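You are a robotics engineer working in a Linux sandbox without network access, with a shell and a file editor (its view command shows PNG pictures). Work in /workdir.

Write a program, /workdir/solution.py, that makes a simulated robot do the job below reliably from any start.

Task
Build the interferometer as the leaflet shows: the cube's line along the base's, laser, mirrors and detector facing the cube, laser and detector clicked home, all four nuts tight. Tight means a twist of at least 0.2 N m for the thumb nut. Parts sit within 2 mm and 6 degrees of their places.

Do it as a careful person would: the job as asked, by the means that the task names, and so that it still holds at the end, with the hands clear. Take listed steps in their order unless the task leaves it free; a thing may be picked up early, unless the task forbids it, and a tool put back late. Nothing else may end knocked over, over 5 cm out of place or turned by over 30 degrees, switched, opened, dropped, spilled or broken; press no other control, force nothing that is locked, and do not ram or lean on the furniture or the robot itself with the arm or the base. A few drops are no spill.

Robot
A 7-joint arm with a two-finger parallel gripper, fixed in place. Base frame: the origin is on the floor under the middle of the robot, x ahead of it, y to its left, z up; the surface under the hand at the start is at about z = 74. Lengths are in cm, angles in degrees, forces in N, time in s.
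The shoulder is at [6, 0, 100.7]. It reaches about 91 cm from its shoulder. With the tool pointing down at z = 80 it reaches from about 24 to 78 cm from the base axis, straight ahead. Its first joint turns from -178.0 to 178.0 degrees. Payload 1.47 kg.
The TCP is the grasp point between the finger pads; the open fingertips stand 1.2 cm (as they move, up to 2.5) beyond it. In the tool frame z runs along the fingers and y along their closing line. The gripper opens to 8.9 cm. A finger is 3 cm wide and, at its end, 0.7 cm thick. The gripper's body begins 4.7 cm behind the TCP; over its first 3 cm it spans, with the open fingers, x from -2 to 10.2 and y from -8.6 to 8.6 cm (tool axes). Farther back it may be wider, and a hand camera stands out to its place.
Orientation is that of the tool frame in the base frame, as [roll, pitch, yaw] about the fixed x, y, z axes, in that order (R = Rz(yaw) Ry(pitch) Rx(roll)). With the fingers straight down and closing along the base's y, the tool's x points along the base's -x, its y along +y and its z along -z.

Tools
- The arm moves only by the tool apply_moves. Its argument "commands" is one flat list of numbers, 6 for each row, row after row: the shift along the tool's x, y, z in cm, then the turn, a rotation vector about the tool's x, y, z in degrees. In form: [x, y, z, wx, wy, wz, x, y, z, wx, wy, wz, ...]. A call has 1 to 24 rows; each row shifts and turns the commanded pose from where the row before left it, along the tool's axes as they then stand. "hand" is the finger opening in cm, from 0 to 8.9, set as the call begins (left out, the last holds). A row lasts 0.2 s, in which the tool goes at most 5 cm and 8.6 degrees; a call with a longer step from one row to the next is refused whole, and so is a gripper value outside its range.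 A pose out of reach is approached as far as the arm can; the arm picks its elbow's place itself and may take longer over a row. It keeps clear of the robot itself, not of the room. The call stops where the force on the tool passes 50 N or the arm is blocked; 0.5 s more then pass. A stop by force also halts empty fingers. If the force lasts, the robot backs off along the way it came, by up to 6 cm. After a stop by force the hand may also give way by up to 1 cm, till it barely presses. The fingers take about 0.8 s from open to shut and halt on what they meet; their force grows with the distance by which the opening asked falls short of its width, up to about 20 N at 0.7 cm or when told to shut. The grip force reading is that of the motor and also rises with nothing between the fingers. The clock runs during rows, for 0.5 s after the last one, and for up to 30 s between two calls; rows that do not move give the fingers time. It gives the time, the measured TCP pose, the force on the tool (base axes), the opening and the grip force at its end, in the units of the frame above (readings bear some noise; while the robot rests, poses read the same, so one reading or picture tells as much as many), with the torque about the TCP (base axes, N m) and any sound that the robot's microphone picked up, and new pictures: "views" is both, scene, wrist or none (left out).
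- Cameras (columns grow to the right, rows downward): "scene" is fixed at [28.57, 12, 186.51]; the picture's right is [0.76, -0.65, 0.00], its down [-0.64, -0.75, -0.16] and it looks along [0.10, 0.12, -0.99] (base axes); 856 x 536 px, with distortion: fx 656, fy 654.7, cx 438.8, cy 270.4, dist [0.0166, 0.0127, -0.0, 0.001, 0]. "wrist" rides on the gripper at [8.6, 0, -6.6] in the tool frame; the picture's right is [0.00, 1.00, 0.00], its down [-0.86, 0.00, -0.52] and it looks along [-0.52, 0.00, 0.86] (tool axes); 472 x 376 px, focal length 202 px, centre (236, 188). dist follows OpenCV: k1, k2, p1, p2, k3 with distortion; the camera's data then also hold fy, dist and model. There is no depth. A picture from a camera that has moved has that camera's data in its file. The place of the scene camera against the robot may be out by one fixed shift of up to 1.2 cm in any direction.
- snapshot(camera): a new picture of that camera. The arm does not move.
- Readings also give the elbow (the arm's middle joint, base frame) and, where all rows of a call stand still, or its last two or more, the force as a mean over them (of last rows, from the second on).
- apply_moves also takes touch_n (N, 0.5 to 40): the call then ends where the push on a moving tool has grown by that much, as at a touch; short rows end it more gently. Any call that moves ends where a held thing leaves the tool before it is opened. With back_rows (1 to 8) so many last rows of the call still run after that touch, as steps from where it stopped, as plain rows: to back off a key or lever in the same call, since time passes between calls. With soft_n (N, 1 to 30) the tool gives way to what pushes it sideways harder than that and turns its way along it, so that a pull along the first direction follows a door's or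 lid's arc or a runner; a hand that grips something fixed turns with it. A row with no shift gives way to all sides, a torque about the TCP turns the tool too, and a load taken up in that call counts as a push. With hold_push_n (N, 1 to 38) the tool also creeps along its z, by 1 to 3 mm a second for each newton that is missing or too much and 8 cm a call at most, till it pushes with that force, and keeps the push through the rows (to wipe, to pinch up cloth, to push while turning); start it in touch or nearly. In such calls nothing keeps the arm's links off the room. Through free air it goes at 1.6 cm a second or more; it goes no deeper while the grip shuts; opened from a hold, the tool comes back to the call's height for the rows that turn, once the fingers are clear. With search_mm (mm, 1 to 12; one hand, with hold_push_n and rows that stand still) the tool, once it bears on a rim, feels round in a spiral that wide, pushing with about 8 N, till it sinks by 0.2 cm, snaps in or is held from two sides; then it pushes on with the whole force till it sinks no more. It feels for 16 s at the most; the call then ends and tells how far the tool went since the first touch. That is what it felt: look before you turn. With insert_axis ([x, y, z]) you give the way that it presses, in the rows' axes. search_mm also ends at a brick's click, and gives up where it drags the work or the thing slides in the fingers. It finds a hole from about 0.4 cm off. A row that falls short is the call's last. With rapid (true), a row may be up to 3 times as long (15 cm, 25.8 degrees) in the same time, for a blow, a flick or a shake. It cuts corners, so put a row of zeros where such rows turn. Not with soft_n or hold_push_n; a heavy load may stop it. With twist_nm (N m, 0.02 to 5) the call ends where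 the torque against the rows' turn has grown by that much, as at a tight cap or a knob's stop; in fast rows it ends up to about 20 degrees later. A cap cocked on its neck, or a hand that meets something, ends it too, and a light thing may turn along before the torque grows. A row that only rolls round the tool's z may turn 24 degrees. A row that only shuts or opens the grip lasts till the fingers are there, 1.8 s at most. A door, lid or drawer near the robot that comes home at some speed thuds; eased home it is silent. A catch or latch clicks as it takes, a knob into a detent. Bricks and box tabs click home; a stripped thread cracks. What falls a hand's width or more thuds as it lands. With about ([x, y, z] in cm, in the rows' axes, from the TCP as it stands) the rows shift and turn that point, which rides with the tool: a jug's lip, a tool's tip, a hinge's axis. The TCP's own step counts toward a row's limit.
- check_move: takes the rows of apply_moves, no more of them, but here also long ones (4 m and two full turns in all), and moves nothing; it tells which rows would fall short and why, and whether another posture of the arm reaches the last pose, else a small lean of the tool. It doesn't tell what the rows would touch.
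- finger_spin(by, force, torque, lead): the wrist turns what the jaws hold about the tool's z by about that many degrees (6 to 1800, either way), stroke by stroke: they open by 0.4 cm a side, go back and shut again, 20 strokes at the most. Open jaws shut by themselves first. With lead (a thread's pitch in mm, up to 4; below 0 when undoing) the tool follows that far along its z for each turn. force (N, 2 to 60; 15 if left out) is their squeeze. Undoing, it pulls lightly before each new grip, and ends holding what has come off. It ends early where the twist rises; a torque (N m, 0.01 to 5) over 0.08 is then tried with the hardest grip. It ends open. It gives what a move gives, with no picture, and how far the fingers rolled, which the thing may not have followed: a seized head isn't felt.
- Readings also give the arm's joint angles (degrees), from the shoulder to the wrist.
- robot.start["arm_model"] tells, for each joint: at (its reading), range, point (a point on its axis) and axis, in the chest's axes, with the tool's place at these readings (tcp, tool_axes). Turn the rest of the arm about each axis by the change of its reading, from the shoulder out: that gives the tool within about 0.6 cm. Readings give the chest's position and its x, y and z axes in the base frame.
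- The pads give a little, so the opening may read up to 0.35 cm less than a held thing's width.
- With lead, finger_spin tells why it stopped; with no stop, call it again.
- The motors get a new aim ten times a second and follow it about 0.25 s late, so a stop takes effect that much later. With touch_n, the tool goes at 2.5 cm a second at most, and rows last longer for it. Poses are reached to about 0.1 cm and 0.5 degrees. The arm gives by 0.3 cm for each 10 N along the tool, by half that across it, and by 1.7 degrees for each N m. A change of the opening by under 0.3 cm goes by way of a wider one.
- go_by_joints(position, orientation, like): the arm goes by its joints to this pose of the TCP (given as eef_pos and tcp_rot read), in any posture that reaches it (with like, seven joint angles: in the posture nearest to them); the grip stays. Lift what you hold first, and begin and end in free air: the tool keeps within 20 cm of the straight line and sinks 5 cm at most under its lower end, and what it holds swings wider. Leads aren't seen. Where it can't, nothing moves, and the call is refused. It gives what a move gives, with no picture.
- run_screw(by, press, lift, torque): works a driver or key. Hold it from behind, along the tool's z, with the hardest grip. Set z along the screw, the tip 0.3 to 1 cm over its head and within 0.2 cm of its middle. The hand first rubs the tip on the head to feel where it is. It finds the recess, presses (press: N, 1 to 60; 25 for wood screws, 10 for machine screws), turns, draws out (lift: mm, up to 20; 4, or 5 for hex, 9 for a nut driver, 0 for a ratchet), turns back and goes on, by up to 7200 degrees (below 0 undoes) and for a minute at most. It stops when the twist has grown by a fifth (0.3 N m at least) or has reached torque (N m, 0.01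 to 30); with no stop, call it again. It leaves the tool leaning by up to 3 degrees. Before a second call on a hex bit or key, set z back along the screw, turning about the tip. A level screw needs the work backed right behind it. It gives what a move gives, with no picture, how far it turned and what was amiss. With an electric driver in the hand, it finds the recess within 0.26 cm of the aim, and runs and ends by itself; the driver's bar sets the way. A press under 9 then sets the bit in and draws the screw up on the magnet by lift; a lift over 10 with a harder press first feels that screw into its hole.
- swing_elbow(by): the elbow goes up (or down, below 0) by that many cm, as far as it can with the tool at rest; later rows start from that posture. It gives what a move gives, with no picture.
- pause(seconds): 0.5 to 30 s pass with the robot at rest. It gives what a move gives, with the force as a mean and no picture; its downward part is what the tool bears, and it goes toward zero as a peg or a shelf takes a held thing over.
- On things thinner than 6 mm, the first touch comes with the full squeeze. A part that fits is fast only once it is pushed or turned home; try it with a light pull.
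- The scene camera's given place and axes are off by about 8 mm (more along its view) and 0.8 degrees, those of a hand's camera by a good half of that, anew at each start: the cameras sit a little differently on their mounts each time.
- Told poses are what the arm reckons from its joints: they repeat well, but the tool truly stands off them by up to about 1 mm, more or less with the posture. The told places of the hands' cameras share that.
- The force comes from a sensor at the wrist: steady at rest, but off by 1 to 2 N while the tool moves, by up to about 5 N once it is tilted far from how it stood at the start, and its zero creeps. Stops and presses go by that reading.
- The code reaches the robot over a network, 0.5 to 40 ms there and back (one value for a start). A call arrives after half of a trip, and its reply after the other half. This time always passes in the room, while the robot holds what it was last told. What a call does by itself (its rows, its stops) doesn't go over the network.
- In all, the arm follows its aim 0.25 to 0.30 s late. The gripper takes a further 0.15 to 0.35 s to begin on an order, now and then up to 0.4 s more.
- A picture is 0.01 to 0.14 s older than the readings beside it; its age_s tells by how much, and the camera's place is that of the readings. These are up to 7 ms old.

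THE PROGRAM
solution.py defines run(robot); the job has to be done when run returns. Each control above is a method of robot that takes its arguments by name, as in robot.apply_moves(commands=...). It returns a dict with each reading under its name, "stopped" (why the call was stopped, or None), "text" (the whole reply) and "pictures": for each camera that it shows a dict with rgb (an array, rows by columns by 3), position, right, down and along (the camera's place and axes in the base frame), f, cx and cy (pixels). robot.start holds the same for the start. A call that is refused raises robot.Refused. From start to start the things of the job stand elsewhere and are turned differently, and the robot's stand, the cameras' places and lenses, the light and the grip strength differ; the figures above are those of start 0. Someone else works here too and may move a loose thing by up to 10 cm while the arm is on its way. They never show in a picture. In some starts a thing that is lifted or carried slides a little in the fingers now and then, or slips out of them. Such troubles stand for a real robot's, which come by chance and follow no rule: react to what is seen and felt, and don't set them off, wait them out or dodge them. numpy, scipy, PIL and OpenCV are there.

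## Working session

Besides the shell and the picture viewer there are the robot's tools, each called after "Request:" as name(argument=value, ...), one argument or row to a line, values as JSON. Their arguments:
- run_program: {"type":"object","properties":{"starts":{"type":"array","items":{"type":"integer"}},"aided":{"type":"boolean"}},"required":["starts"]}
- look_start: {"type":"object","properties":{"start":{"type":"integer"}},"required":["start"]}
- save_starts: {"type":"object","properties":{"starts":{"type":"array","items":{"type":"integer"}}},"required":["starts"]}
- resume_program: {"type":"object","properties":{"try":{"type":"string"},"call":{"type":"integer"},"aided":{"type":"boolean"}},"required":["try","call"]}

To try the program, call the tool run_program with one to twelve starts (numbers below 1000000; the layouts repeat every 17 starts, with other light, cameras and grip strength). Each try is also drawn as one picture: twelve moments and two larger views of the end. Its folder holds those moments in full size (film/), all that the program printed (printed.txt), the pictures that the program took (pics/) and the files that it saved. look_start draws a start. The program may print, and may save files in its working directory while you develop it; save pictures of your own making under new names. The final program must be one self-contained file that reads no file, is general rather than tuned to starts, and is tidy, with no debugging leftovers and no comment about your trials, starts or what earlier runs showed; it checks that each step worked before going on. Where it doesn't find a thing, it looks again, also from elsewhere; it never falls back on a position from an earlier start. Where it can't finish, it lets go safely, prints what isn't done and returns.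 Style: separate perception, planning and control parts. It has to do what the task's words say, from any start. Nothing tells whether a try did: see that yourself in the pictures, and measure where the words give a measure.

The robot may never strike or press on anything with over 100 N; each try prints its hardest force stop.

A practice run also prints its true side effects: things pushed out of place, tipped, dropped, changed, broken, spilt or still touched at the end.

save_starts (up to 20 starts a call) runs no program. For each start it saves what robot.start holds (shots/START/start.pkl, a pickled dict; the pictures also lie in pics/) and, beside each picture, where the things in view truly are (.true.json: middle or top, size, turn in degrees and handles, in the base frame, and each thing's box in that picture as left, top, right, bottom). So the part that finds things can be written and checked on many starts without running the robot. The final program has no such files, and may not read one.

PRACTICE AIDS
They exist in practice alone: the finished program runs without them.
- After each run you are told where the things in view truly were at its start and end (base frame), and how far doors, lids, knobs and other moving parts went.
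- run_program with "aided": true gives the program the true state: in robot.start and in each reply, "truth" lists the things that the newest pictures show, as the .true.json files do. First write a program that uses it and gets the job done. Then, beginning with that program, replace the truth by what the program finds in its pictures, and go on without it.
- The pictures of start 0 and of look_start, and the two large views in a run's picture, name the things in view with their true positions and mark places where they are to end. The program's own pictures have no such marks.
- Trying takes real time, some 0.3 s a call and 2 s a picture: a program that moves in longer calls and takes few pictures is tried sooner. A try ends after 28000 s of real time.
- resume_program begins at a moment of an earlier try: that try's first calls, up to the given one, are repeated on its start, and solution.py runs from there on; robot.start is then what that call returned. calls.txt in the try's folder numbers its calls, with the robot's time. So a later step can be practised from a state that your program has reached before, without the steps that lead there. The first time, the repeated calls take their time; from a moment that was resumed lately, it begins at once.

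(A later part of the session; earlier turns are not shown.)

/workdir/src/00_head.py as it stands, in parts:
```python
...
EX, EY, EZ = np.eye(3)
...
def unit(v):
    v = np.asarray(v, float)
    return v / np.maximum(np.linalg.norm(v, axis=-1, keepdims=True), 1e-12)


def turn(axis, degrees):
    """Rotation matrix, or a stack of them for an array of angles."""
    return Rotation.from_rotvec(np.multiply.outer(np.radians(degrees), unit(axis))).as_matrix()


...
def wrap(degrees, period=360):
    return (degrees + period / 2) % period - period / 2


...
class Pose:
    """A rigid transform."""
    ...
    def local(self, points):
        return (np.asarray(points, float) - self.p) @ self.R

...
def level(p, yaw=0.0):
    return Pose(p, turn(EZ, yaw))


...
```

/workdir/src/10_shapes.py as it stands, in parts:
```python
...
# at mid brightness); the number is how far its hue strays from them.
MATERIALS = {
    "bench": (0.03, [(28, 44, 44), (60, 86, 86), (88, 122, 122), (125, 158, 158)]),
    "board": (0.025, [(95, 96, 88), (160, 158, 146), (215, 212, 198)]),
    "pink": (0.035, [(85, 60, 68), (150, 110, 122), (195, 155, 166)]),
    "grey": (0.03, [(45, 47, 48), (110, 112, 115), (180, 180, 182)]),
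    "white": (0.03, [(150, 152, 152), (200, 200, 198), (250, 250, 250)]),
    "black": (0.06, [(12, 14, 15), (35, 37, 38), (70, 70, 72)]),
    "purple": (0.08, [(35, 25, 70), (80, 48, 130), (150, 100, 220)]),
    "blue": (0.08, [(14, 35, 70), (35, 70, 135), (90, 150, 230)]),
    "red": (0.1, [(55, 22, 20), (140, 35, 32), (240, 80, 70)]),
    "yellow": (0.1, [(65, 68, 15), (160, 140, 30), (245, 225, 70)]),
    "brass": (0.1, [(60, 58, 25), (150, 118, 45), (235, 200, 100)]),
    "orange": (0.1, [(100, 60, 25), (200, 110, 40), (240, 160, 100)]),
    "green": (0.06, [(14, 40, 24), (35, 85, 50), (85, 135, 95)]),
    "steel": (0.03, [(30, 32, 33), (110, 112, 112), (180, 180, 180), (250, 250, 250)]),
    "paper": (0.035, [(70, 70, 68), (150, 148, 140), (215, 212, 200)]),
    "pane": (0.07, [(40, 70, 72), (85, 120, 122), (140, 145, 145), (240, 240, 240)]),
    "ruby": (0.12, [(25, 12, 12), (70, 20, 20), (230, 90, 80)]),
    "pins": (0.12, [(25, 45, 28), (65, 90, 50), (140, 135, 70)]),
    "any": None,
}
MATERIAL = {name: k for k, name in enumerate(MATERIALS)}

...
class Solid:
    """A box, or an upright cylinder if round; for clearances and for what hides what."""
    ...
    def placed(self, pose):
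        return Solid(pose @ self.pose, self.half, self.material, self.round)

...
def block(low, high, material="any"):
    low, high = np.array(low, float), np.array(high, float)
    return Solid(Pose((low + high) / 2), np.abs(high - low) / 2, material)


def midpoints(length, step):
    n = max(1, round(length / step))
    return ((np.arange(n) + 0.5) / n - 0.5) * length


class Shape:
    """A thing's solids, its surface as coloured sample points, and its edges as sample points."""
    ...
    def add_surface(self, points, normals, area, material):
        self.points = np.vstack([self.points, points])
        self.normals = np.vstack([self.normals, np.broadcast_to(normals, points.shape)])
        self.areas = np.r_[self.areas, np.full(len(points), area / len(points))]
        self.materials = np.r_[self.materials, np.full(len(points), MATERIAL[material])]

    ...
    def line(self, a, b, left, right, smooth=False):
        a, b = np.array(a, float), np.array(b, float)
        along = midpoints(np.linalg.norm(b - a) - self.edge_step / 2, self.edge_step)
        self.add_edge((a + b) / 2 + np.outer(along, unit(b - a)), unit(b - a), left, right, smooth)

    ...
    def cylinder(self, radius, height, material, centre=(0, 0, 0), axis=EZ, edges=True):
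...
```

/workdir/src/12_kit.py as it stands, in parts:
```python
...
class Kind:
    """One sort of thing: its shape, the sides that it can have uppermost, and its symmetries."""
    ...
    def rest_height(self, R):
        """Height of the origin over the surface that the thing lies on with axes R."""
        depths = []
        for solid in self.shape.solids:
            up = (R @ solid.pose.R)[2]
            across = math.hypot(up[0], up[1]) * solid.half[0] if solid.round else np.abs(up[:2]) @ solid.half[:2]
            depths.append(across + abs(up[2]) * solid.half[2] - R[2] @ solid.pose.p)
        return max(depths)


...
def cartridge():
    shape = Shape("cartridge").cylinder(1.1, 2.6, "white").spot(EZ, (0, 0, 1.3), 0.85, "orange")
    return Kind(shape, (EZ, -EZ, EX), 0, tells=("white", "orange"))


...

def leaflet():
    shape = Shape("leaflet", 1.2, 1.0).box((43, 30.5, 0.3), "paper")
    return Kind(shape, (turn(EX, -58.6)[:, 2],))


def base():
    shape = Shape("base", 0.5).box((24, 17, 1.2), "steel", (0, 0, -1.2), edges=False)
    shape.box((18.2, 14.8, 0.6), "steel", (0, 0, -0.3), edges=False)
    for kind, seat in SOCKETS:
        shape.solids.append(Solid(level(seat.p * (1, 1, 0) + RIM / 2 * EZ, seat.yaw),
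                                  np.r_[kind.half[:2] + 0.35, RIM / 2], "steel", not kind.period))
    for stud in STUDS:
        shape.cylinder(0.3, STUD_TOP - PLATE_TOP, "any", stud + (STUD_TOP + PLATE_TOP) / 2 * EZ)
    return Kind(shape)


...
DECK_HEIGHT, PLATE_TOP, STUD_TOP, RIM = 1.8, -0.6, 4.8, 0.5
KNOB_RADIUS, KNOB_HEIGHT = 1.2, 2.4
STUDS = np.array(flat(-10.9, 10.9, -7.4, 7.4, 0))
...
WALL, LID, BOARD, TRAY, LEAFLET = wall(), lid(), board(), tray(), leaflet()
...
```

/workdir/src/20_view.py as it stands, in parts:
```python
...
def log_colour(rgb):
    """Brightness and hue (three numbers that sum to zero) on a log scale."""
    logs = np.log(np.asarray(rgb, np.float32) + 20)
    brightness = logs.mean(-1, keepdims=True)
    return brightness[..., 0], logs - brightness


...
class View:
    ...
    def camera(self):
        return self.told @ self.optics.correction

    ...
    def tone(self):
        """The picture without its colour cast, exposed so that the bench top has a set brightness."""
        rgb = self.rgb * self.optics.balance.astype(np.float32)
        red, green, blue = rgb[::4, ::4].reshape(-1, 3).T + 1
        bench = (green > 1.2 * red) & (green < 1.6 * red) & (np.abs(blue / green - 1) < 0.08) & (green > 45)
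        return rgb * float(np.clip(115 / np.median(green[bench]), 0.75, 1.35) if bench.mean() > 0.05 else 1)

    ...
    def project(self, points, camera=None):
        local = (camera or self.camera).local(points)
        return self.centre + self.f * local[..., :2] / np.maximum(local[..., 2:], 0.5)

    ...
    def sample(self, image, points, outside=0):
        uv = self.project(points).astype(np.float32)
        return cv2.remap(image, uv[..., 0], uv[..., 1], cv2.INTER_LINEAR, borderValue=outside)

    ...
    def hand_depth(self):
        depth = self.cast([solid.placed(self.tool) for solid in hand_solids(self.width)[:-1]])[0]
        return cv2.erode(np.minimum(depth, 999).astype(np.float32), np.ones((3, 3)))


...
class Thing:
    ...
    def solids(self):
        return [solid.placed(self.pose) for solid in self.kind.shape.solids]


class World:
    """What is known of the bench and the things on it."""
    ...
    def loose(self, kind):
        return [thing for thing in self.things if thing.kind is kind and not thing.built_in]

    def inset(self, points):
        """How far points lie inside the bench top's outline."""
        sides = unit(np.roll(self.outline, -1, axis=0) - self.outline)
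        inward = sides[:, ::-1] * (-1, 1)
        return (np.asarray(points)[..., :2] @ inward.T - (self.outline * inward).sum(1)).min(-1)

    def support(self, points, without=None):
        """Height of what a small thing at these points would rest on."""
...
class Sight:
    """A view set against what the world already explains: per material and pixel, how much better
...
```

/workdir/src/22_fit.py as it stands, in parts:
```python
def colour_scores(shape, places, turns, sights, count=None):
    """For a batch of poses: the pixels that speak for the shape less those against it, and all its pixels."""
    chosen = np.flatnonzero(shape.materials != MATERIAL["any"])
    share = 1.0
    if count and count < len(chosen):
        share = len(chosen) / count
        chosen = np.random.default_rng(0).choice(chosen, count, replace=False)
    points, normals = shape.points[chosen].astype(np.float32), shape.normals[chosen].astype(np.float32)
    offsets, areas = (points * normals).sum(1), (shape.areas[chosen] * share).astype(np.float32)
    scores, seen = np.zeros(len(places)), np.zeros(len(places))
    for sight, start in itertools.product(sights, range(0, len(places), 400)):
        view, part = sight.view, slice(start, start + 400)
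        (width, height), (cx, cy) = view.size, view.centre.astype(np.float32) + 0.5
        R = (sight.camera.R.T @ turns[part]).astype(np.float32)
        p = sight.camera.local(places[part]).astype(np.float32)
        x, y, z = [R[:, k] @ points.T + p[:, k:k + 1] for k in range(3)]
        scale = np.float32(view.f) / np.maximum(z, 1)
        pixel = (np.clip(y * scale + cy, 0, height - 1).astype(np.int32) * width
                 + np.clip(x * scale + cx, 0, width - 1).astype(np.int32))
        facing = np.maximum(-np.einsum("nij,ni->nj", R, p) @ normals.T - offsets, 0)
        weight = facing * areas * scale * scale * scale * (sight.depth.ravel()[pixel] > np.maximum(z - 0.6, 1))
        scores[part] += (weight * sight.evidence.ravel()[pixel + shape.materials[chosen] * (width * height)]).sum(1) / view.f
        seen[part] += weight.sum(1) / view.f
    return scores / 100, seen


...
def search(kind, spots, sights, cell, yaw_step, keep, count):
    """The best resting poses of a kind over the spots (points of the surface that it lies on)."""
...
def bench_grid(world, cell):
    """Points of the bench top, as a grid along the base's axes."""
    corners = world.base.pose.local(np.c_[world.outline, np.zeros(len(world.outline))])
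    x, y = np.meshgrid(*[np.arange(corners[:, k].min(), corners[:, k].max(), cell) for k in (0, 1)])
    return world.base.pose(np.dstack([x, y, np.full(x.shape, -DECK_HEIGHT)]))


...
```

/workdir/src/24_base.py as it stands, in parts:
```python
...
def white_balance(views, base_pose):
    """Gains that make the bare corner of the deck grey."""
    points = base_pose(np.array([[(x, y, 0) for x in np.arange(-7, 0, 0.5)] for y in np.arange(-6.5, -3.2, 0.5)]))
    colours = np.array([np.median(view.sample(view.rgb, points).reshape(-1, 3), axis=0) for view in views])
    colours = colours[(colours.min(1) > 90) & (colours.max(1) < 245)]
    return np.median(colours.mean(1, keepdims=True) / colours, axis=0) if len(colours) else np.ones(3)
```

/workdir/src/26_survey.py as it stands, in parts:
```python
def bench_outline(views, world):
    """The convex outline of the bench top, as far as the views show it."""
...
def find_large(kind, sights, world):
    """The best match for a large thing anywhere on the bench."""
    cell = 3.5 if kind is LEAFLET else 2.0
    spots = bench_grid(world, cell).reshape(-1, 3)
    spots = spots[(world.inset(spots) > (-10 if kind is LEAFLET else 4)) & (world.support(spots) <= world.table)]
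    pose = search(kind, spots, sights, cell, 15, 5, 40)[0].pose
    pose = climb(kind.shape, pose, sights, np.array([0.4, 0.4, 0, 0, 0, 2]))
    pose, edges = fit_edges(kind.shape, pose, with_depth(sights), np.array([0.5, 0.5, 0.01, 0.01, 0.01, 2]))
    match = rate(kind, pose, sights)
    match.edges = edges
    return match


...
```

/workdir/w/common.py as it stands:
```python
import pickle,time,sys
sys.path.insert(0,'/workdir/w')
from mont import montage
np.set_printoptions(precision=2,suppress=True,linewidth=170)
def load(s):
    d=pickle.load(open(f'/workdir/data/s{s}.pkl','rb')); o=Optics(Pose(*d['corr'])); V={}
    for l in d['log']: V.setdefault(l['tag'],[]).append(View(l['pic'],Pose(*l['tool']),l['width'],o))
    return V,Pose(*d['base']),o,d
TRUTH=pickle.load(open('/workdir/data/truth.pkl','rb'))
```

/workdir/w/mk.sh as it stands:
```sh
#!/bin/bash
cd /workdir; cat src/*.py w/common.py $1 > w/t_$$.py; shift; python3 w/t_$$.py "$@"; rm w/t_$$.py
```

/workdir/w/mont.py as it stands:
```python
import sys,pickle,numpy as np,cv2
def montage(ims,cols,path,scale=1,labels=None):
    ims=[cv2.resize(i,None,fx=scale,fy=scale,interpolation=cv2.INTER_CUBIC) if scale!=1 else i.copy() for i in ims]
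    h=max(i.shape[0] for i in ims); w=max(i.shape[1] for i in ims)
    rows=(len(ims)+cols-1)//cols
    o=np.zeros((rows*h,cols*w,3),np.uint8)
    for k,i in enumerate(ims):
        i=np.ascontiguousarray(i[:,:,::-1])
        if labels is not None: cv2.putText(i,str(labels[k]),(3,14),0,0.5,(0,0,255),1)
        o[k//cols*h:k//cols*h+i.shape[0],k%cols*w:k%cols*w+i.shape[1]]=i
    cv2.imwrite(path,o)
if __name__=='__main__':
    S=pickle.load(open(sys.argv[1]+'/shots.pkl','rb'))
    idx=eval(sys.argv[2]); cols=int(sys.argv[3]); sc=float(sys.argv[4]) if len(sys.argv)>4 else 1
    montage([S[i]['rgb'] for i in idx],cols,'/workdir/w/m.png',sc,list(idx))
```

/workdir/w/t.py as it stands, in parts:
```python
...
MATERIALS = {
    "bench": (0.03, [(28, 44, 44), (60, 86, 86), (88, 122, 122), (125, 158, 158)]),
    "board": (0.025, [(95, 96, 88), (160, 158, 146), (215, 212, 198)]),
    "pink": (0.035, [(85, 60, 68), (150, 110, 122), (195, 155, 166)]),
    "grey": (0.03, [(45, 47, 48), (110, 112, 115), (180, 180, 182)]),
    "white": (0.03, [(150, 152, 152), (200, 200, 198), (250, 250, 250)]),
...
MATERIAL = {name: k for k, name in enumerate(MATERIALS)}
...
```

View /workdir/w/m.png

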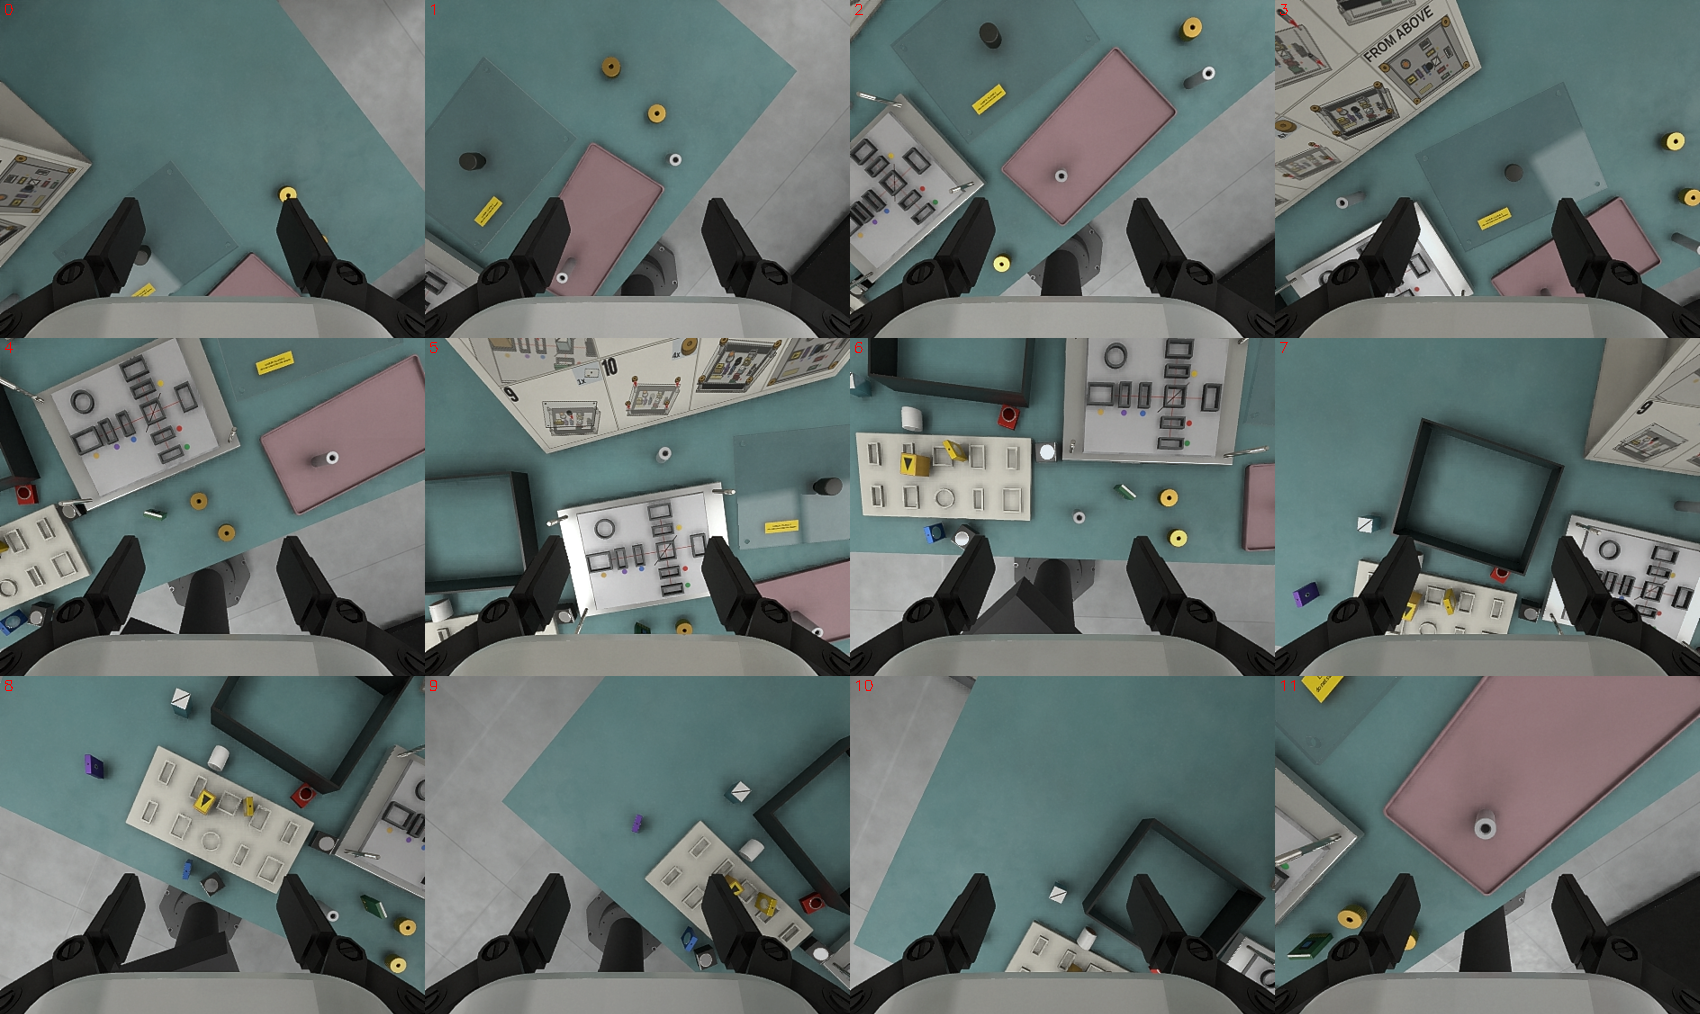

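```bash
cd /workdir && cat >> w/common.py <<'E'
NAMES={'beam splitter cube':CUBE,'aperture slide':APERTURE,'lens slide':LENS,'mirror mount':MIRROR,'wave plate slide':WAVE_PLATE,'filter slide':FILTER,'drying cartridge':CARTRIDGE,'housing wall':WALL,'clear lid':LID,'corner sleeve':SLEEVE,'laser module':LASER,'detector module':DETECTOR,'thumb nut':NUT}
def truth_pose(e):
    k=NAMES[e['name']]; c=np.array(e['centre'],float)-[0,0,0.05]; y=e['yaw'] or 0
    if k is MIRROR: P=level(c,y+180); P.p+=0.2*P.R[:,0]
    elif k is DETECTOR: P=level(c,y+90); P.p-=0.1*P.R[:,0]
    elif k is LID: P=level(c,y); P.p[2]=e['foot_top_z'][0]+0.1
    else: P=level(c,y)
    return k,P
E
cat > w/t1.py <<'E'
import collections
C=collections.defaultdict(list)
for s in range(17):
    V,b,o,d=load(s); o.balance=white_balance(V['base'],b); views=V['survey']+V['close']+V['base'][:2]
    for e in TRUTH[s]:
        if e['tilt']>1: continue
        k,P=truth_pose(e); sh=k.shape
        others=[so.placed(truth_pose(x)[1]) for x in TRUTH[s] if x is not e and x['name']!='clear lid' for so in NAMES[x['name']].shape.solids]
        for v in views:
            if np.linalg.norm(v.camera.p-P.p)>32: continue
            pts=P(sh.points); n=sh.normals@P.R.T; f=(n*unit(v.camera.p-pts)).sum(1)
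            uv=np.round(v.project(pts)).astype(int); ok=(f>0.35)&(uv[:,0]>2)&(uv[:,0]<469)&(uv[:,1]>2)&(uv[:,1]<373)
            if k not in (WALL,LID): ok&=np.sort(np.abs(sh.points)-sh.half,1)[:,1]<-0.2 if k.period else True
            ok[ok]=v.hand_depth[uv[ok,1],uv[ok,0]]>99
            if not ok.any(): continue
            for m in np.unique(sh.materials[ok]):
                sel=ok&(sh.materials==m); top=sh.normals[sel][:,2]>0.9
                col=v.tone[uv[sel,1],uv[sel,0]]
                for t in (0,1):
                    if (top==t).any(): C[(k.name,list(MATERIALS)[m],t)].append(col[top==t][::2])
pickle.dump(dict(C),open('data/cols.pkl','wb'))
for key in sorted(C):
    if key[1]=='any': continue
    c=np.vstack(C[key]); br,h=log_colour(c); o=np.argsort(br); n=len(o); out=[]
    for a,bb in ((0.02,0.15),(0.35,0.65),(0.85,0.98)):
        x=c[o[int(a*n):int(bb*n)+1]]; hh=log_colour(x)[1]
        out.append('%s %.3f'%(tuple(int(t) for t in np.median(x,0)),np.median(np.linalg.norm(hh-np.median(hh,0),axis=1))))
    L=LIKELIHOOD[MATERIAL[key[1]]][((np.clip(c/4,0,63).astype(int))*[4096,64,1]).sum(1)]
    print(key,n,*out,'L',np.percentile(L,[20,50]).round(1))
E
time w/mk.sh w/t1.py
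```

```text
('aperture', 'black', 1) 46 (55, 41, 79) 0.061 (82, 59, 113) 0.061 (131, 96, 173) 0.029 L [-3.  -2.5]
('aperture', 'pane', 0) 112 (18, 23, 28) 0.104 (38, 42, 59) 0.063 (64, 71, 84) 0.033 L [-3.  -1.4]
('aperture', 'purple', 0) 2580 (21, 21, 46) 0.057 (30, 27, 59) 0.055 (46, 47, 73) 0.141 L [-0.7  0.9]
('aperture', 'purple', 1) 866 (68, 47, 100) 0.031 (99, 73, 142) 0.037 (158, 115, 217) 0.037 L [1.2 2.3]
('cartridge', 'orange', 1) 1731 (179, 103, 42) 0.068 (192, 125, 80) 0.065 (208, 188, 175) 0.047 L [-1.4  0.6]
('cartridge', 'white', 0) 2640 (55, 63, 60) 0.025 (84, 91, 87) 0.015 (123, 128, 124) 0.009 L [-3.  -1.5]
('cartridge', 'white', 1) 1331 (92, 103, 100) 0.057 (182, 172, 166) 0.030 (220, 212, 207) 0.028 L [-0.1  4.4]
('cube', 'black', 1) 266 (70, 69, 64) 0.026 (137, 137, 134) 0.008 (222, 223, 219) 0.007 L [-3.  -2.9]
('cube', 'pane', 0) 2305 (31, 54, 55) 0.021 (40, 67, 70) 0.018 (71, 90, 93) 0.054 L [2.4 3.1]
('cube', 'white', 1) 2375 (147, 148, 146) 0.007 (205, 206, 201) 0.005 (224, 224, 221) 0.007 L [5.5 5.8]
('detector', 'black', 0) 411 (13, 25, 23) 0.100 (30, 53, 42) 0.150 (120, 133, 122) 0.057 L [-2.2 -0.9]
('detector', 'black', 1) 163 (12, 20, 16) 0.101 (48, 57, 56) 0.090 (206, 212, 206) 0.010 L [-3.   0.3]
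('detector', 'green', 0) 1954 (15, 33, 22) 0.065 (23, 47, 32) 0.045 (43, 63, 46) 0.134 L [-0.5  1.9]
('detector', 'green', 1) 740 (48, 83, 58) 0.028 (66, 100, 75) 0.042 (107, 131, 115) 0.015 L [0.6 1.7]
('detector', 'pins', 0) 458 (25, 36, 21) 0.090 (36, 49, 33) 0.076 (74, 73, 61) 0.052 L [0.6 1.6]
('detector', 'white', 1) 370 (118, 132, 118) 0.018 (189, 194, 191) 0.015 (221, 230, 222) 0.007 L [4.1 5.4]
('filter', 'black', 1) 37 (114, 31, 26) 0.029 (141, 53, 48) 0.089 (178, 73, 66) 0.053 L [-3. -3.]
('filter', 'pane', 0) 347 (25, 14, 12) 0.117 (47, 34, 32) 0.068 (80, 76, 74) 0.043 L [-3. -3.]
('filter', 'red', 0) 1117 (33, 10, 8) 0.109 (44, 20, 18) 0.165 (78, 61, 58) 0.126 L [-2.4 -0.1]
('filter', 'red', 1) 722 (120, 34, 27) 0.053 (155, 53, 46) 0.085 (215, 76, 67) 0.074 L [1.4 2.5]
('filter', 'ruby', 0) 682 (27, 6, 5) 0.076 (31, 19, 18) 0.063 (53, 45, 42) 0.037 L [-2.4 -0.1]
('laser', 'black', 0) 90 (27, 19, 10) 0.085 (40, 32, 17) 0.090 (65, 60, 33) 0.103 L [-2.7 -2.4]
('laser', 'black', 1) 1065 (49, 42, 15) 0.189 (66, 62, 42) 0.181 (195, 178, 77) 0.084 L [-3. -3.]
('laser', 'brass', 0) 4344 (40, 44, 21) 0.077 (51, 53, 25) 0.066 (73, 76, 51) 0.225 L [-0.6  1.4]
('laser', 'red', 0) 36 (26, 15, 6) 0.049 (49, 26, 19) 0.057 (52, 52, 32) 0.114 L [-2.8 -0. ]
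('laser', 'yellow', 1) 3669 (139, 120, 46) 0.127 (201, 180, 63) 0.068 (220, 202, 104) 0.066 L [-1.2  0.8]
('lens', 'black', 1) 39 (29, 44, 71) 0.099 (51, 74, 112) 0.047 (90, 123, 184) 0.019 L [-3.  -2.9]
('lens', 'blue', 0) 1281 (10, 26, 43) 0.077 (15, 35, 57) 0.078 (42, 62, 76) 0.069 L [-1.9  0.4]
('lens', 'blue', 1) 757 (36, 58, 97) 0.037 (56, 88, 143) 0.033 (84, 130, 205) 0.044 L [0.6 1.8]
('lens', 'pane', 0) 1000 (23, 42, 55) 0.089 (48, 75, 80) 0.032 (64, 96, 102) 0.055 L [2.1 3. ]
('lid', 'black', 0) 327 (21, 26, 24) 0.029 (32, 38, 34) 0.046 (60, 71, 71) 0.015 L [2.3 2.8]
('lid', 'black', 1) 1038 (44, 46, 41) 0.020 (53, 54, 50) 0.015 (67, 71, 68) 0.022 L [3.  3.2]
('lid', 'yellow', 1) 2333 (127, 110, 29) 0.325 (196, 176, 56) 0.081 (205, 188, 83) 0.064 L [-1.6  1.5]
('mirror', 'black', 0) 3954 (9, 13, 12) 0.057 (18, 25, 23) 0.045 (58, 67, 59) 0.047 L [1.2 2.4]
('mirror', 'black', 1) 3043 (38, 39, 36) 0.019 (55, 56, 54) 0.012 (105, 106, 105) 0.010 L [2.4 3.3]
('mirror', 'brass', 0) 1164 (28, 31, 23) 0.125 (66, 67, 53) 0.124 (129, 124, 105) 0.143 L [-2.9 -2.3]
('mirror', 'brass', 1) 524 (38, 37, 26) 0.194 (85, 81, 58) 0.131 (171, 160, 115) 0.061 L [-2.6 -1.4]
('mirror', 'pane', 0) 1297 (31, 42, 40) 0.030 (63, 86, 85) 0.023 (123, 127, 119) 0.017 L [-0.3  1.9]
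('mirror', 'white', 1) 1217 (40, 39, 37) 0.024 (88, 88, 86) 0.014 (202, 204, 200) 0.007 L [-3. -1.]
('nut', 'black', 1) 182 (15, 1, 0) 0.112 (49, 33, 2) 0.107 (156, 129, 66) 0.046 L [-3. -3.]
('nut', 'brass', 0) 1306 (48, 46, 19) 0.171 (60, 55, 33) 0.218 (79, 77, 69) 0.227 L [-2.6 -0.3]
('nut', 'brass', 1) 3057 (113, 89, 39) 0.036 (149, 122, 60) 0.043 (233, 205, 119) 0.080 L [0.1 2.1]
('sleeve', 'black', 1) 1924 (20, 19, 18) 0.046 (59, 58, 57) 0.018 (160, 161, 160) 0.006 L [-2.2  2.8]
('sleeve', 'grey', 0) 17604 (53, 58, 58) 0.029 (77, 81, 81) 0.023 (103, 106, 106) 0.025 L [2.3 3.9]
('sleeve', 'grey', 1) 7682 (99, 104, 103) 0.034 (165, 165, 165) 0.008 (202, 203, 204) 0.006 L [4.4 4.9]
('wall', 'black', 0) 4702 (7, 11, 10) 0.040 (15, 20, 20) 0.032 (29, 38, 37) 0.021 L [2.  2.7]
('wall', 'black', 1) 1927 (26, 29, 28) 0.024 (38, 42, 41) 0.025 (73, 79, 78) 0.021 L [3.  3.4]
('wave plate', 'black', 1) 62 (64, 48, 0) 0.093 (130, 115, 31) 0.101 (213, 194, 87) 0.045 L [-3. -3.]
('wave plate', 'pane', 0) 1087 (51, 64, 38) 0.139 (62, 83, 70) 0.027 (102, 104, 86) 0.102 L [-2.3 -0.4]
('wave plate', 'yellow', 0) 2311 (47, 54, 12) 0.141 (60, 67, 25) 0.172 (87, 90, 60) 0.233 L [-2.8 -0.8]
('wave plate', 'yellow', 1) 1143 (132, 113, 24) 0.076 (186, 161, 48) 0.117 (235, 217, 87) 0.105 L [-0.5  2.1]
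real	0m3.309s
user	0m3.318s
sys	0m0.121s
```

```bash
cd /workdir && python3 - <<'E'
import re
s=open('src/10_shapes.py').read()
a=s.index('MATERIALS = {'); b=s.index('MATERIAL = {name')
s=s[:a]+'''MATERIALS = {
    "bench": (0.03, [(28, 44, 44), (60, 86, 86), (88, 122, 122), (125, 158, 158)]),
    "board": (0.025, [(95, 96, 88), (160, 158, 146), (215, 212, 198)]),
    "pink": (0.035, [(85, 60, 68), (150, 110, 122), (195, 155, 166)]),
    "grey": (0.03, [(44, 50, 49), (80, 85, 84), (130, 132, 131), (210, 210, 210)]),
    "white": (0.03, [(150, 152, 152), (200, 200, 198), (250, 250, 250)]),
    "black": (0.05, [(6, 10, 9), (17, 23, 22), (38, 40, 38), (68, 70, 68)]),
    "purple": (0.07, [(18, 18, 40), (30, 27, 59), (68, 47, 100), (99, 73, 142), (165, 120, 225)]),
    "blue": (0.07, [(9, 22, 40), (15, 35, 57), (36, 58, 97), (56, 88, 143), (90, 138, 215)]),
    "red": (0.1, [(28, 10, 8), (48, 16, 13), (120, 34, 27), (155, 50, 44), (225, 80, 70)]),
    "yellow": (0.1, [(42, 48, 10), (60, 66, 20), (132, 113, 24), (190, 166, 45), (240, 222, 85)]),
    "brass": (0.09, [(38, 40, 18), (53, 53, 24), (113, 89, 39), (149, 122, 58), (235, 205, 110)]),
    "orange": (0.08, [(90, 55, 25), (179, 103, 42), (215, 140, 80)]),
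    "green": (0.06, [(12, 28, 19), (23, 47, 32), (50, 85, 60), (85, 125, 95)]),
    "steel": (0.03, [(30, 32, 33), (110, 112, 112), (180, 180, 180), (250, 250, 250)]),
    "paper": (0.035, [(70, 70, 68), (150, 148, 140), (215, 212, 200)]),
    "pane": (0.07, [(28, 48, 50), (45, 72, 75), (85, 120, 122), (140, 145, 145), (240, 240, 240)]),
    "ruby": (0.12, [(22, 6, 5), (35, 16, 15), (70, 22, 20), (230, 90, 80)]),
    "pins": (0.12, [(22, 36, 21), (65, 90, 50), (140, 135, 70)]),
    "any": None,
}
'''+s[b:]
open('src/10_shapes.py','w').write(s)
s=open('src/12_kit.py').read()
s=s.replace('''Shape("cartridge").cylinder(1.1, 2.6, "white")''','''Shape("cartridge").cylinder(1.1, 2.6, "grey")''').replace('tells=("white", "orange")','tells=("grey", "orange")')
open('src/12_kit.py','w').write(s)
E
cat >> w/common.py <<'E'
def mosaic(views,b,x0,x1,y0,y1,z,cell):
    x,y=np.meshgrid(np.arange(x0,x1,cell),np.arange(y1,y0,-cell)); g=b(np.dstack([x,y,np.full(x.shape,z)]))
    tot=np.zeros(x.shape+(3,)); w=np.zeros(x.shape)+1e-12
    for v in views:
        k=v.sample((v.hand_depth>99).astype(np.float32),g)*(np.sum((g-v.camera.p)**2,2)/600)**-8
        tot+=k[...,None]*v.sample(v.tone,g); w+=k
    return np.clip(tot/w[...,None],0,255).astype(np.uint8)
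E
cat > w/t1.py <<'E'
ims=[]
for s in (1,3,7,10,13,16):
    V,b,o,d=load(s); o.balance=white_balance(V['base'],b)
    im=mosaic(V['survey'],b,-64,64,-28,40,-1.8,0.2)
    for x in range(-60,61,10):
        for y in range(-20,41,10): cv2.circle(im,(int((x+64)*5),int((40-y)*5)),1,(255,0,0),-1)
    ims.append(im)
montage(ims,2,'w/m.png',1,(1,3,7,10,13,16))
E
w/mk.sh w/t1.py
```

```text
(no output)
```

View /workdir/w/m.png

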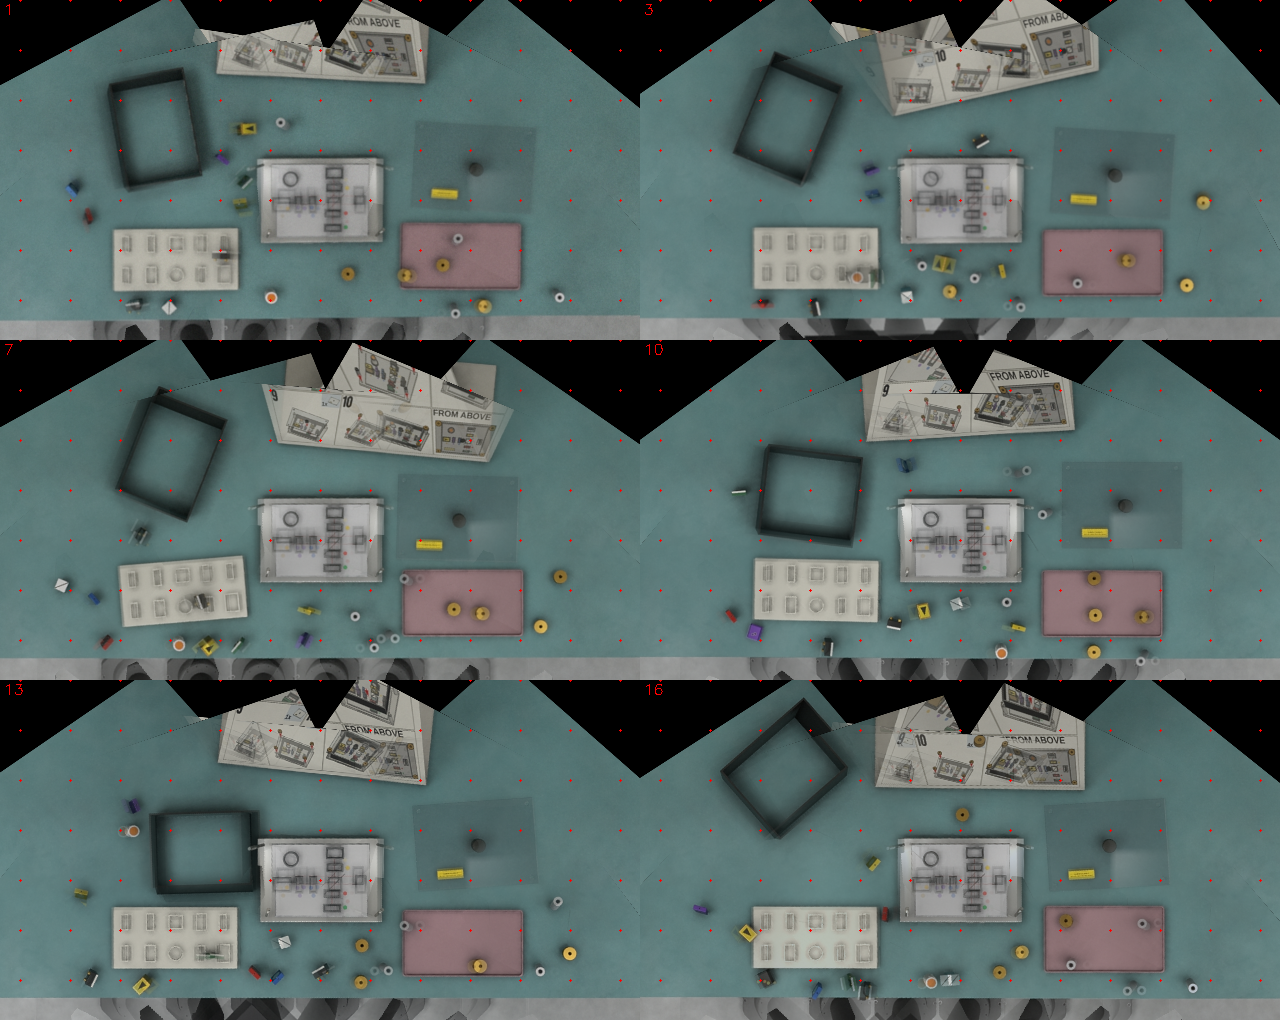

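```bash
cd /workdir && python3 - <<'E'
s=open('src/12_kit.py').read()
a=s.index('def leaflet():'); b=s.index('def base():')
s=s[:a]+'''def leaflet():
    """A wedge-shaped stand; the frame lies in the middle of its face's lower edge."""
    shape = Shape("leaflet", 1.0, 1.0)
    up = turn(EX, LEAFLET_SLOPE)
    x, y = np.meshgrid(midpoints(42, 1.0), np.arange(0.4, 6, 0.8))
    shape.add_surface(np.c_[x.ravel(), y.ravel(), np.zeros(x.size)] @ up.T, up[:, 2], 42 * 6, "paper")
    shape.line((-21, 0, 0), (21, 0, 0), up[:, 2], up[:, 2])
    for x in (-21, 21):
        shape.line((x, 0, 0), up @ (x, 12, 0), up[:, 2], up[:, 2])
    shape.solids = [block((-21, 0, 0), (21, 16, 0.2), "paper"), Solid(Pose(up @ (0, 15, -8), up), np.array([21, 15, 8]), "paper")]
    return Kind(shape)


'''+s[b:]
s=s.replace('KNOB_RADIUS, KNOB_HEIGHT = 1.2, 2.4','KNOB_RADIUS, KNOB_HEIGHT, LEAFLET_SLOPE = 1.2, 2.4, 58.6')
s=s.replace('''        for solid in self.shape.solids:
            up = (R @ solid.pose.R)[2]''','''        for solid in self.shape.solids if self.shape.name != "leaflet" else self.shape.solids[:1]:
            up = (R @ solid.pose.R)[2]''')
open('src/12_kit.py','w').write(s)
s=open('src/26_survey.py').read()
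s=s.replace('''    cell = 3.5 if kind is LEAFLET else 2.0
    spots = bench_grid(world, cell).reshape(-1, 3)
    spots = spots[(world.inset(spots) > (-10 if kind is LEAFLET else 4)) & (world.support(spots) <= world.table)]
    pose = search(kind, spots, sights, cell, 15, 5, 40)[0].pose
''','''    spots = bench_grid(world, 2.0).reshape(-1, 3)
    x, y = world.base.pose.local(spots)[:, :2].T
    spots = spots[(np.abs(x) < 25) & (y > 10) & (y < 40) if kind is LEAFLET else
                  (world.inset(spots) > 4) & (world.support(spots) <= world.table)]
    pose = search(kind, spots, sights, 2.0, 15, 5, 40)[0].pose
''')
open('src/26_survey.py','w').write(s)
E
cat > w/t_big.py <<'E'
for s in map(int,sys.argv[1:]):
    V,b,o,d=load(s); t=time.time(); o.balance=white_balance(V['base'],b); W=World(b); views=V['survey']+V['base'][:1]
    W.outline=bench_outline(views,W); out=[]
    for kind in (TRAY,LEAFLET,BOARD,WALL):
        S=[Sight(v,W) for v in views]; m=find_large(kind,S,W); W.things.append(Thing(kind,m.pose))
        out.append(f'{kind.name} {b.local(m.pose.p)[:2].round(1)} {wrap(m.pose.yaw-b.yaw,kind.period):.0f} q{m.quality:.2f} e{m.edges:.2f}')
    tw=[x for x in TRUTH[s] if x['name']=='housing wall'][0]
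    print(s,' | '.join(out),(m.pose.p-tw['centre'])[:2],round(wrap(m.pose.yaw-tw['yaw'],180),1),round(time.time()-t),flush=True)
    pickle.dump((W.outline,[(x.kind.name,x.pose.p,x.pose.R) for x in W.things[1:]]),open(f'data/big{s}.pkl','wb'))
E
export OMP_NUM_THREADS=1 OPENBLAS_NUM_THREADS=1; (w/mk.sh w/t_big.py 0 1 2 3 & w/mk.sh w/t_big.py 7 10 13 16; wait)
```

```text
7 tray [ 28.5 -12.4] 0 q0.93 e0.77 | leaflet [12.3 23.2] -4 q0.97 e0.19 | board [-27.4 -10.2] 5 q0.97 e0.67 | wall [-30.2  16.3] 68 q0.88 e0.48 [ 0.03 -0.01] 0.2 7
0 tray [ 27.8 -13.6] 5 q0.98 e0.57 | leaflet [ 8.2 23. ] -9 q0.95 e0.30 | board [-28.9 -11.4] -0 q0.93 e0.48 | wall [-25.8   7.7] -5 q0.72 e0.41 [ 0.14 -0.01] 0.2 7
10 tray [ 28.4 -12.5] -0 q0.92 e0.59 | leaflet [ 1.9 23.2] 1 q0.95 e0.34 | board [-28.8 -10. ] -1 q0.99 e0.51 | wall [-30.6   9.1] -7 q0.65 e0.42 [ 0.07 -0.11] 0.4 7
1 tray [ 27.9 -11. ] -0 q0.94 e0.41 | leaflet [ 0.  24.4] -3 q0.98 e0.39 | board [-28.9 -11.8] 0 q0.97 e0.39 | wall [-33.2  13.7] -80 q0.71 e0.40 [0.19 0.01] -0.5 7
2 tray [ 29.6 -12.1] 1 q0.93 e0.76 | leaflet [ 2.4 23.8] 2 q0.94 e0.81 | board [-29.  -11.6] 0 q0.96 e0.59 | wall [-22.7  10.7] 86 q0.76 e0.52 [-0.04  0.07] 0.5 7
13 tray [ 28.1 -12.4] 0 q0.95 e0.69 | leaflet [ 0.9 24.1] -5 q0.96 e0.32 | board [-29.  -11.5] -0 q0.96 e0.64 | wall [-23.3   5.3] 2 q0.61 e0.48 [ 0.07 -0.06] -0.3 7
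3 tray [ 28.5 -12.3] 0 q0.96 e0.81 | leaflet [ 6.8 21.4] 13 q0.98 e0.63 | board [-28.9 -11.6] 0 q0.98 e0.71 | wall [-34.6  15.4] 68 q0.74 e0.45 [-0.01 -0.09] -0.4 7
16 tray [ 28.5 -11.6] -0 q0.94 e0.49 | leaflet [ 3.8 22.8] -5 q0.95 e0.29 | board [-29.  -11.4] -0 q0.98 e0.48 | wall [-35.2  20.6] 41 q0.70 e0.44 [-0.09  0.08] 0.2 7
```

```bash
cd /workdir && python3 - <<'E'
s=open('src/12_kit.py').read()
s=s.replace('''    x, y = np.meshgrid(midpoints(42, 1.0), np.arange(0.4, 6, 0.8))
    shape.add_surface(np.c_[x.ravel(), y.ravel(), np.zeros(x.size)] @ up.T, up[:, 2], 42 * 6, "paper")
''','''    strip = np.array([(x, y, 0) for x in midpoints(42, 1.0) for y in np.arange(0.4, 4, 0.8)])
    shape.add_surface(strip @ up.T, up[:, 2], 42 * 4, "paper")
    shape.add_surface(-strip, EZ, -42 * 4, "paper")     # paper in front of the edge speaks against a pose
''')
open('src/12_kit.py','w').write(s)
s=open('src/22_fit.py').read()
s=s.replace("seen[part] += weight.sum(1) / view.f","seen[part] += weight @ (areas > 0) / view.f")
open('src/22_fit.py','w').write(s)
s=open('src/26_survey.py').read()
s=s.replace("search(kind, spots, sights, 2.0, 15, 5, 40)","search(kind, spots, sights, 2.0, 8 if kind is LEAFLET else 15, 5, 50)")
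open('src/26_survey.py','w').write(s)
E
sed -i 's/^cd \/workdir;/export OMP_NUM_THREADS=1 OPENBLAS_NUM_THREADS=1; cd \/workdir;/' w/mk.sh
(w/mk.sh w/t_big.py 0 1 2 3 4 5 6 8 9 & w/mk.sh w/t_big.py 7 10 11 12 13 14 15 16; wait) | sort -n
```

```text
0 tray [ 27.8 -13.6] 5 q0.98 e0.57 | leaflet [ 8.6 18.5] 5 q2.34 e0.37 | board [-28.9 -11.4] -0 q0.93 e0.48 | wall [-25.8   7.7] -5 q0.72 e0.41 [ 0.12 -0.02] 0.1 8
1 tray [ 27.9 -11. ] -0 q0.94 e0.41 | leaflet [ 0.6 24.3] -3 q1.93 e0.34 | board [-28.9 -11.8] 0 q0.97 e0.39 | wall [-33.2  13.7] -80 q0.71 e0.40 [0.19 0.01] -0.5 8
2 tray [ 28.8 -12.1] 1 q0.93 e0.79 | leaflet [ 2.4 23.8] 2 q1.84 e0.82 | board [-29.  -11.6] 0 q0.96 e0.59 | wall [-22.7  10.7] 86 q0.76 e0.52 [-0.04  0.07] 0.5 8
3 tray [ 28.5 -12.3] 0 q0.96 e0.81 | leaflet [ 6.8 21.4] 13 q2.29 e0.63 | board [-28.9 -11.6] 0 q0.98 e0.71 | wall [-34.6  15.4] 68 q0.74 e0.45 [-0.01 -0.09] -0.4 8
4 tray [ 26.6 -10.5] 4 q0.95 e0.65 | leaflet [ 5.3 21.5] 6 q2.24 e0.70 | board [-28.7  -9.7] -6 q0.99 e0.61 | wall [-30.7  20. ] -87 q0.87 e0.49 [0.02 0.13] 0.3 10
5 tray [ 28.7 -11.1] 2 q0.95 e0.43 | leaflet [ 8.5 19.8] 3 q2.32 e0.36 | board [-26.1 -11.4] 1 q0.99 e0.36 | wall [-31.7  10.5] -5 q0.71 e0.38 [0.12 0.15] -0.9 10
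6 tray [ 28.4 -12.3] 0 q0.94 e0.79 | leaflet [ 4.9 22.9] 4 q2.05 e0.75 | board [-29.  -11.6] 0 q0.96 e0.64 | wall [-29.7   8.5] 5 q0.70 e0.52 [0.08 0.02] -0.2 10
7 tray [ 28.5 -12.4] 0 q0.93 e0.77 | leaflet [12.3 17.6] -5 q2.86 e0.56 | board [-27.4 -10.2] 5 q0.97 e0.67 | wall [-30.2  16.3] 68 q0.87 e0.48 [ 0.03 -0.01] 0.2 8
8 tray [ 28.4 -10.8] 3 q0.95 e0.57 | leaflet [ 1.5 22. ] 6 q2.12 e0.29 | board [-29. -11.] 0 q0.96 e0.41 | wall [-36.8  15.9] -22 q0.72 e0.30 [-0.   -0.01] -0.4 10
9 tray [ 26.3 -12. ] -0 q0.95 e0.53 | leaflet [-4.4 22.5] -0 q2.16 e0.42 | board [-29.  -11.4] -0 q0.98 e0.48 | wall [-28.9  11.4] 5 q0.66 e0.42 [-0.    0.04] -0.2 10
10 tray [ 28.  -12.5] -0 q0.92 e0.57 | leaflet [ 1.5 20.9] 3 q2.04 e0.40 | board [-28.8 -10. ] -1 q0.99 e0.51 | wall [-30.6   9.1] -7 q0.65 e0.42 [ 0.07 -0.11] 0.4 8
11 tray [ 26.7 -10.1] -3 q0.96 e0.56 | leaflet [-10.8  20.4] -1 q2.33 e0.85 | board [-28.9 -11.7] 0 q0.99 e0.53 | wall [-40.5   5.1] -9 q0.66 e0.46 [ 0.05 -0.12] 0.2 8
12 tray [28.5 -9.2] 12 q0.98 e0.65 | leaflet [-13.9  19.8] -11 q2.34 e0.50 | board [-29.  -11.6] 0 q0.95 e0.71 | wall [-27.5   5.9] 0 q0.70 e0.54 [ 0.05 -0.04] 0.0 8
13 tray [ 28.6 -12.4] 0 q0.95 e0.70 | leaflet [ 0.3 21.3] -6 q2.39 e0.45 | board [-29.  -11.5] -0 q0.96 e0.64 | wall [-23.3   5.3] 2 q0.61 e0.48 [ 0.07 -0.06] -0.3 9
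14 tray [ 29.4 -11.3] -4 q0.93 e0.61 | leaflet [ 1.6 23.8] 5 q1.89 e0.75 | board [-28.9 -11.7] 0 q0.97 e0.57 | wall [-28.4  11.6] -2 q0.84 e0.53 [ 0.08 -0.04] 0.0 9
15 tray [ 31.8 -11.1] 4 q0.96 e0.45 | leaflet [-7.4 21.5] 6 q2.19 e0.42 | board [-28.8 -11.8] 0 q0.97 e0.46 | wall [-26.8   5.3] -3 q0.68 e0.37 [-0.09 -0.05] 0.2 10
16 tray [ 28.5 -11.6] -0 q0.94 e0.49 | leaflet [ 3.  18.4] -1 q2.54 e0.35 | board [-29.  -11.4] -0 q0.98 e0.48 | wall [-35.2  20.6] 41 q0.70 e0.44 [-0.09  0.08] 0.2 10
```

```bash
cd /workdir && cat >> w/common.py <<'E'
KINDS={k.name:k for k in (CUBE,MIRROR,DETECTOR,LASER,CARTRIDGE,LENS,APERTURE,FILTER,WAVE_PLATE,SLEEVE,NUT,WALL,LID,BOARD,TRAY,LEAFLET)}
def load_world(s):
    V,b,o,d=load(s); o.balance=white_balance(V['base'],b); W=World(b); W.outline,th=pickle.load(open(f'/workdir/data/big{s}.pkl','rb'))
    W.things+=[Thing(KINDS[n],Pose(p,R)) for n,p,R in th]
    return V,W
def draw(im,v,shape,P,col=(0,255,0),sc=1,off=(0,0)):
    e=shape.edges@P.R.T; pts=e[:,0]+P.p; f=np.einsum('nkj,nj->nk',e[:,2:],unit(v.camera.p-pts))
    ok=np.where(shape.smooth,f[:,0]*f[:,1]<0,f.max(1)>0.05)
    for u,w in (v.project(pts[ok])-off+0.5)*sc-0.5:
        if 0<=u<im.shape[1]-1 and 0<=w<im.shape[0]-1: im[int(w+.5),int(u+.5)]=col
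def crop(v,p,r,size=160,things=()):
    c=v.project(p); rad=r*v.f/v.camera.local(p)[2]; sc=size/(2*rad); off=c-rad
    M=np.array([[sc,0,(0.5-off[0])*sc-0.5],[0,sc,(0.5-off[1])*sc-0.5]])
    im=np.clip(cv2.warpAffine(v.tone,M,(size,size),flags=cv2.INTER_CUBIC),0,255).astype(np.uint8)
    for sh,P,col in things: draw(im,v,sh,P,col,sc,off)
    return im
E
cat > w/t1.py <<'E'
ims=[]
for s in (3,6):
    V,W=load_world(s); b=W.base.pose
    T=W.loose(TRAY)[0]; L=[truth_pose(e)[1] for e in TRUTH[s] if e['name']=='clear lid'][0]
    th=[(TRAY.shape,T.pose,(0,255,0)),(LID.shape,L,(255,0,0)),(BASE.shape,b,(0,0,255))]
    ims+=[crop(V['close'][0],T.pose([-10,5,0]),3.5,300,th),crop(V['close'][0],T.pose([10,5,0]),3.5,300,th),crop(V['close'][1],L([-9,5,0]),5,300,th),crop(V['survey'][5],L([0,0,1]),3,300,th),crop(V['close'][3],b([10.9,-7.4,2]),4,300,th)]
montage(ims,5,'w/m.png')
E
w/mk.sh w/t1.py
```

```text
(no output)
```

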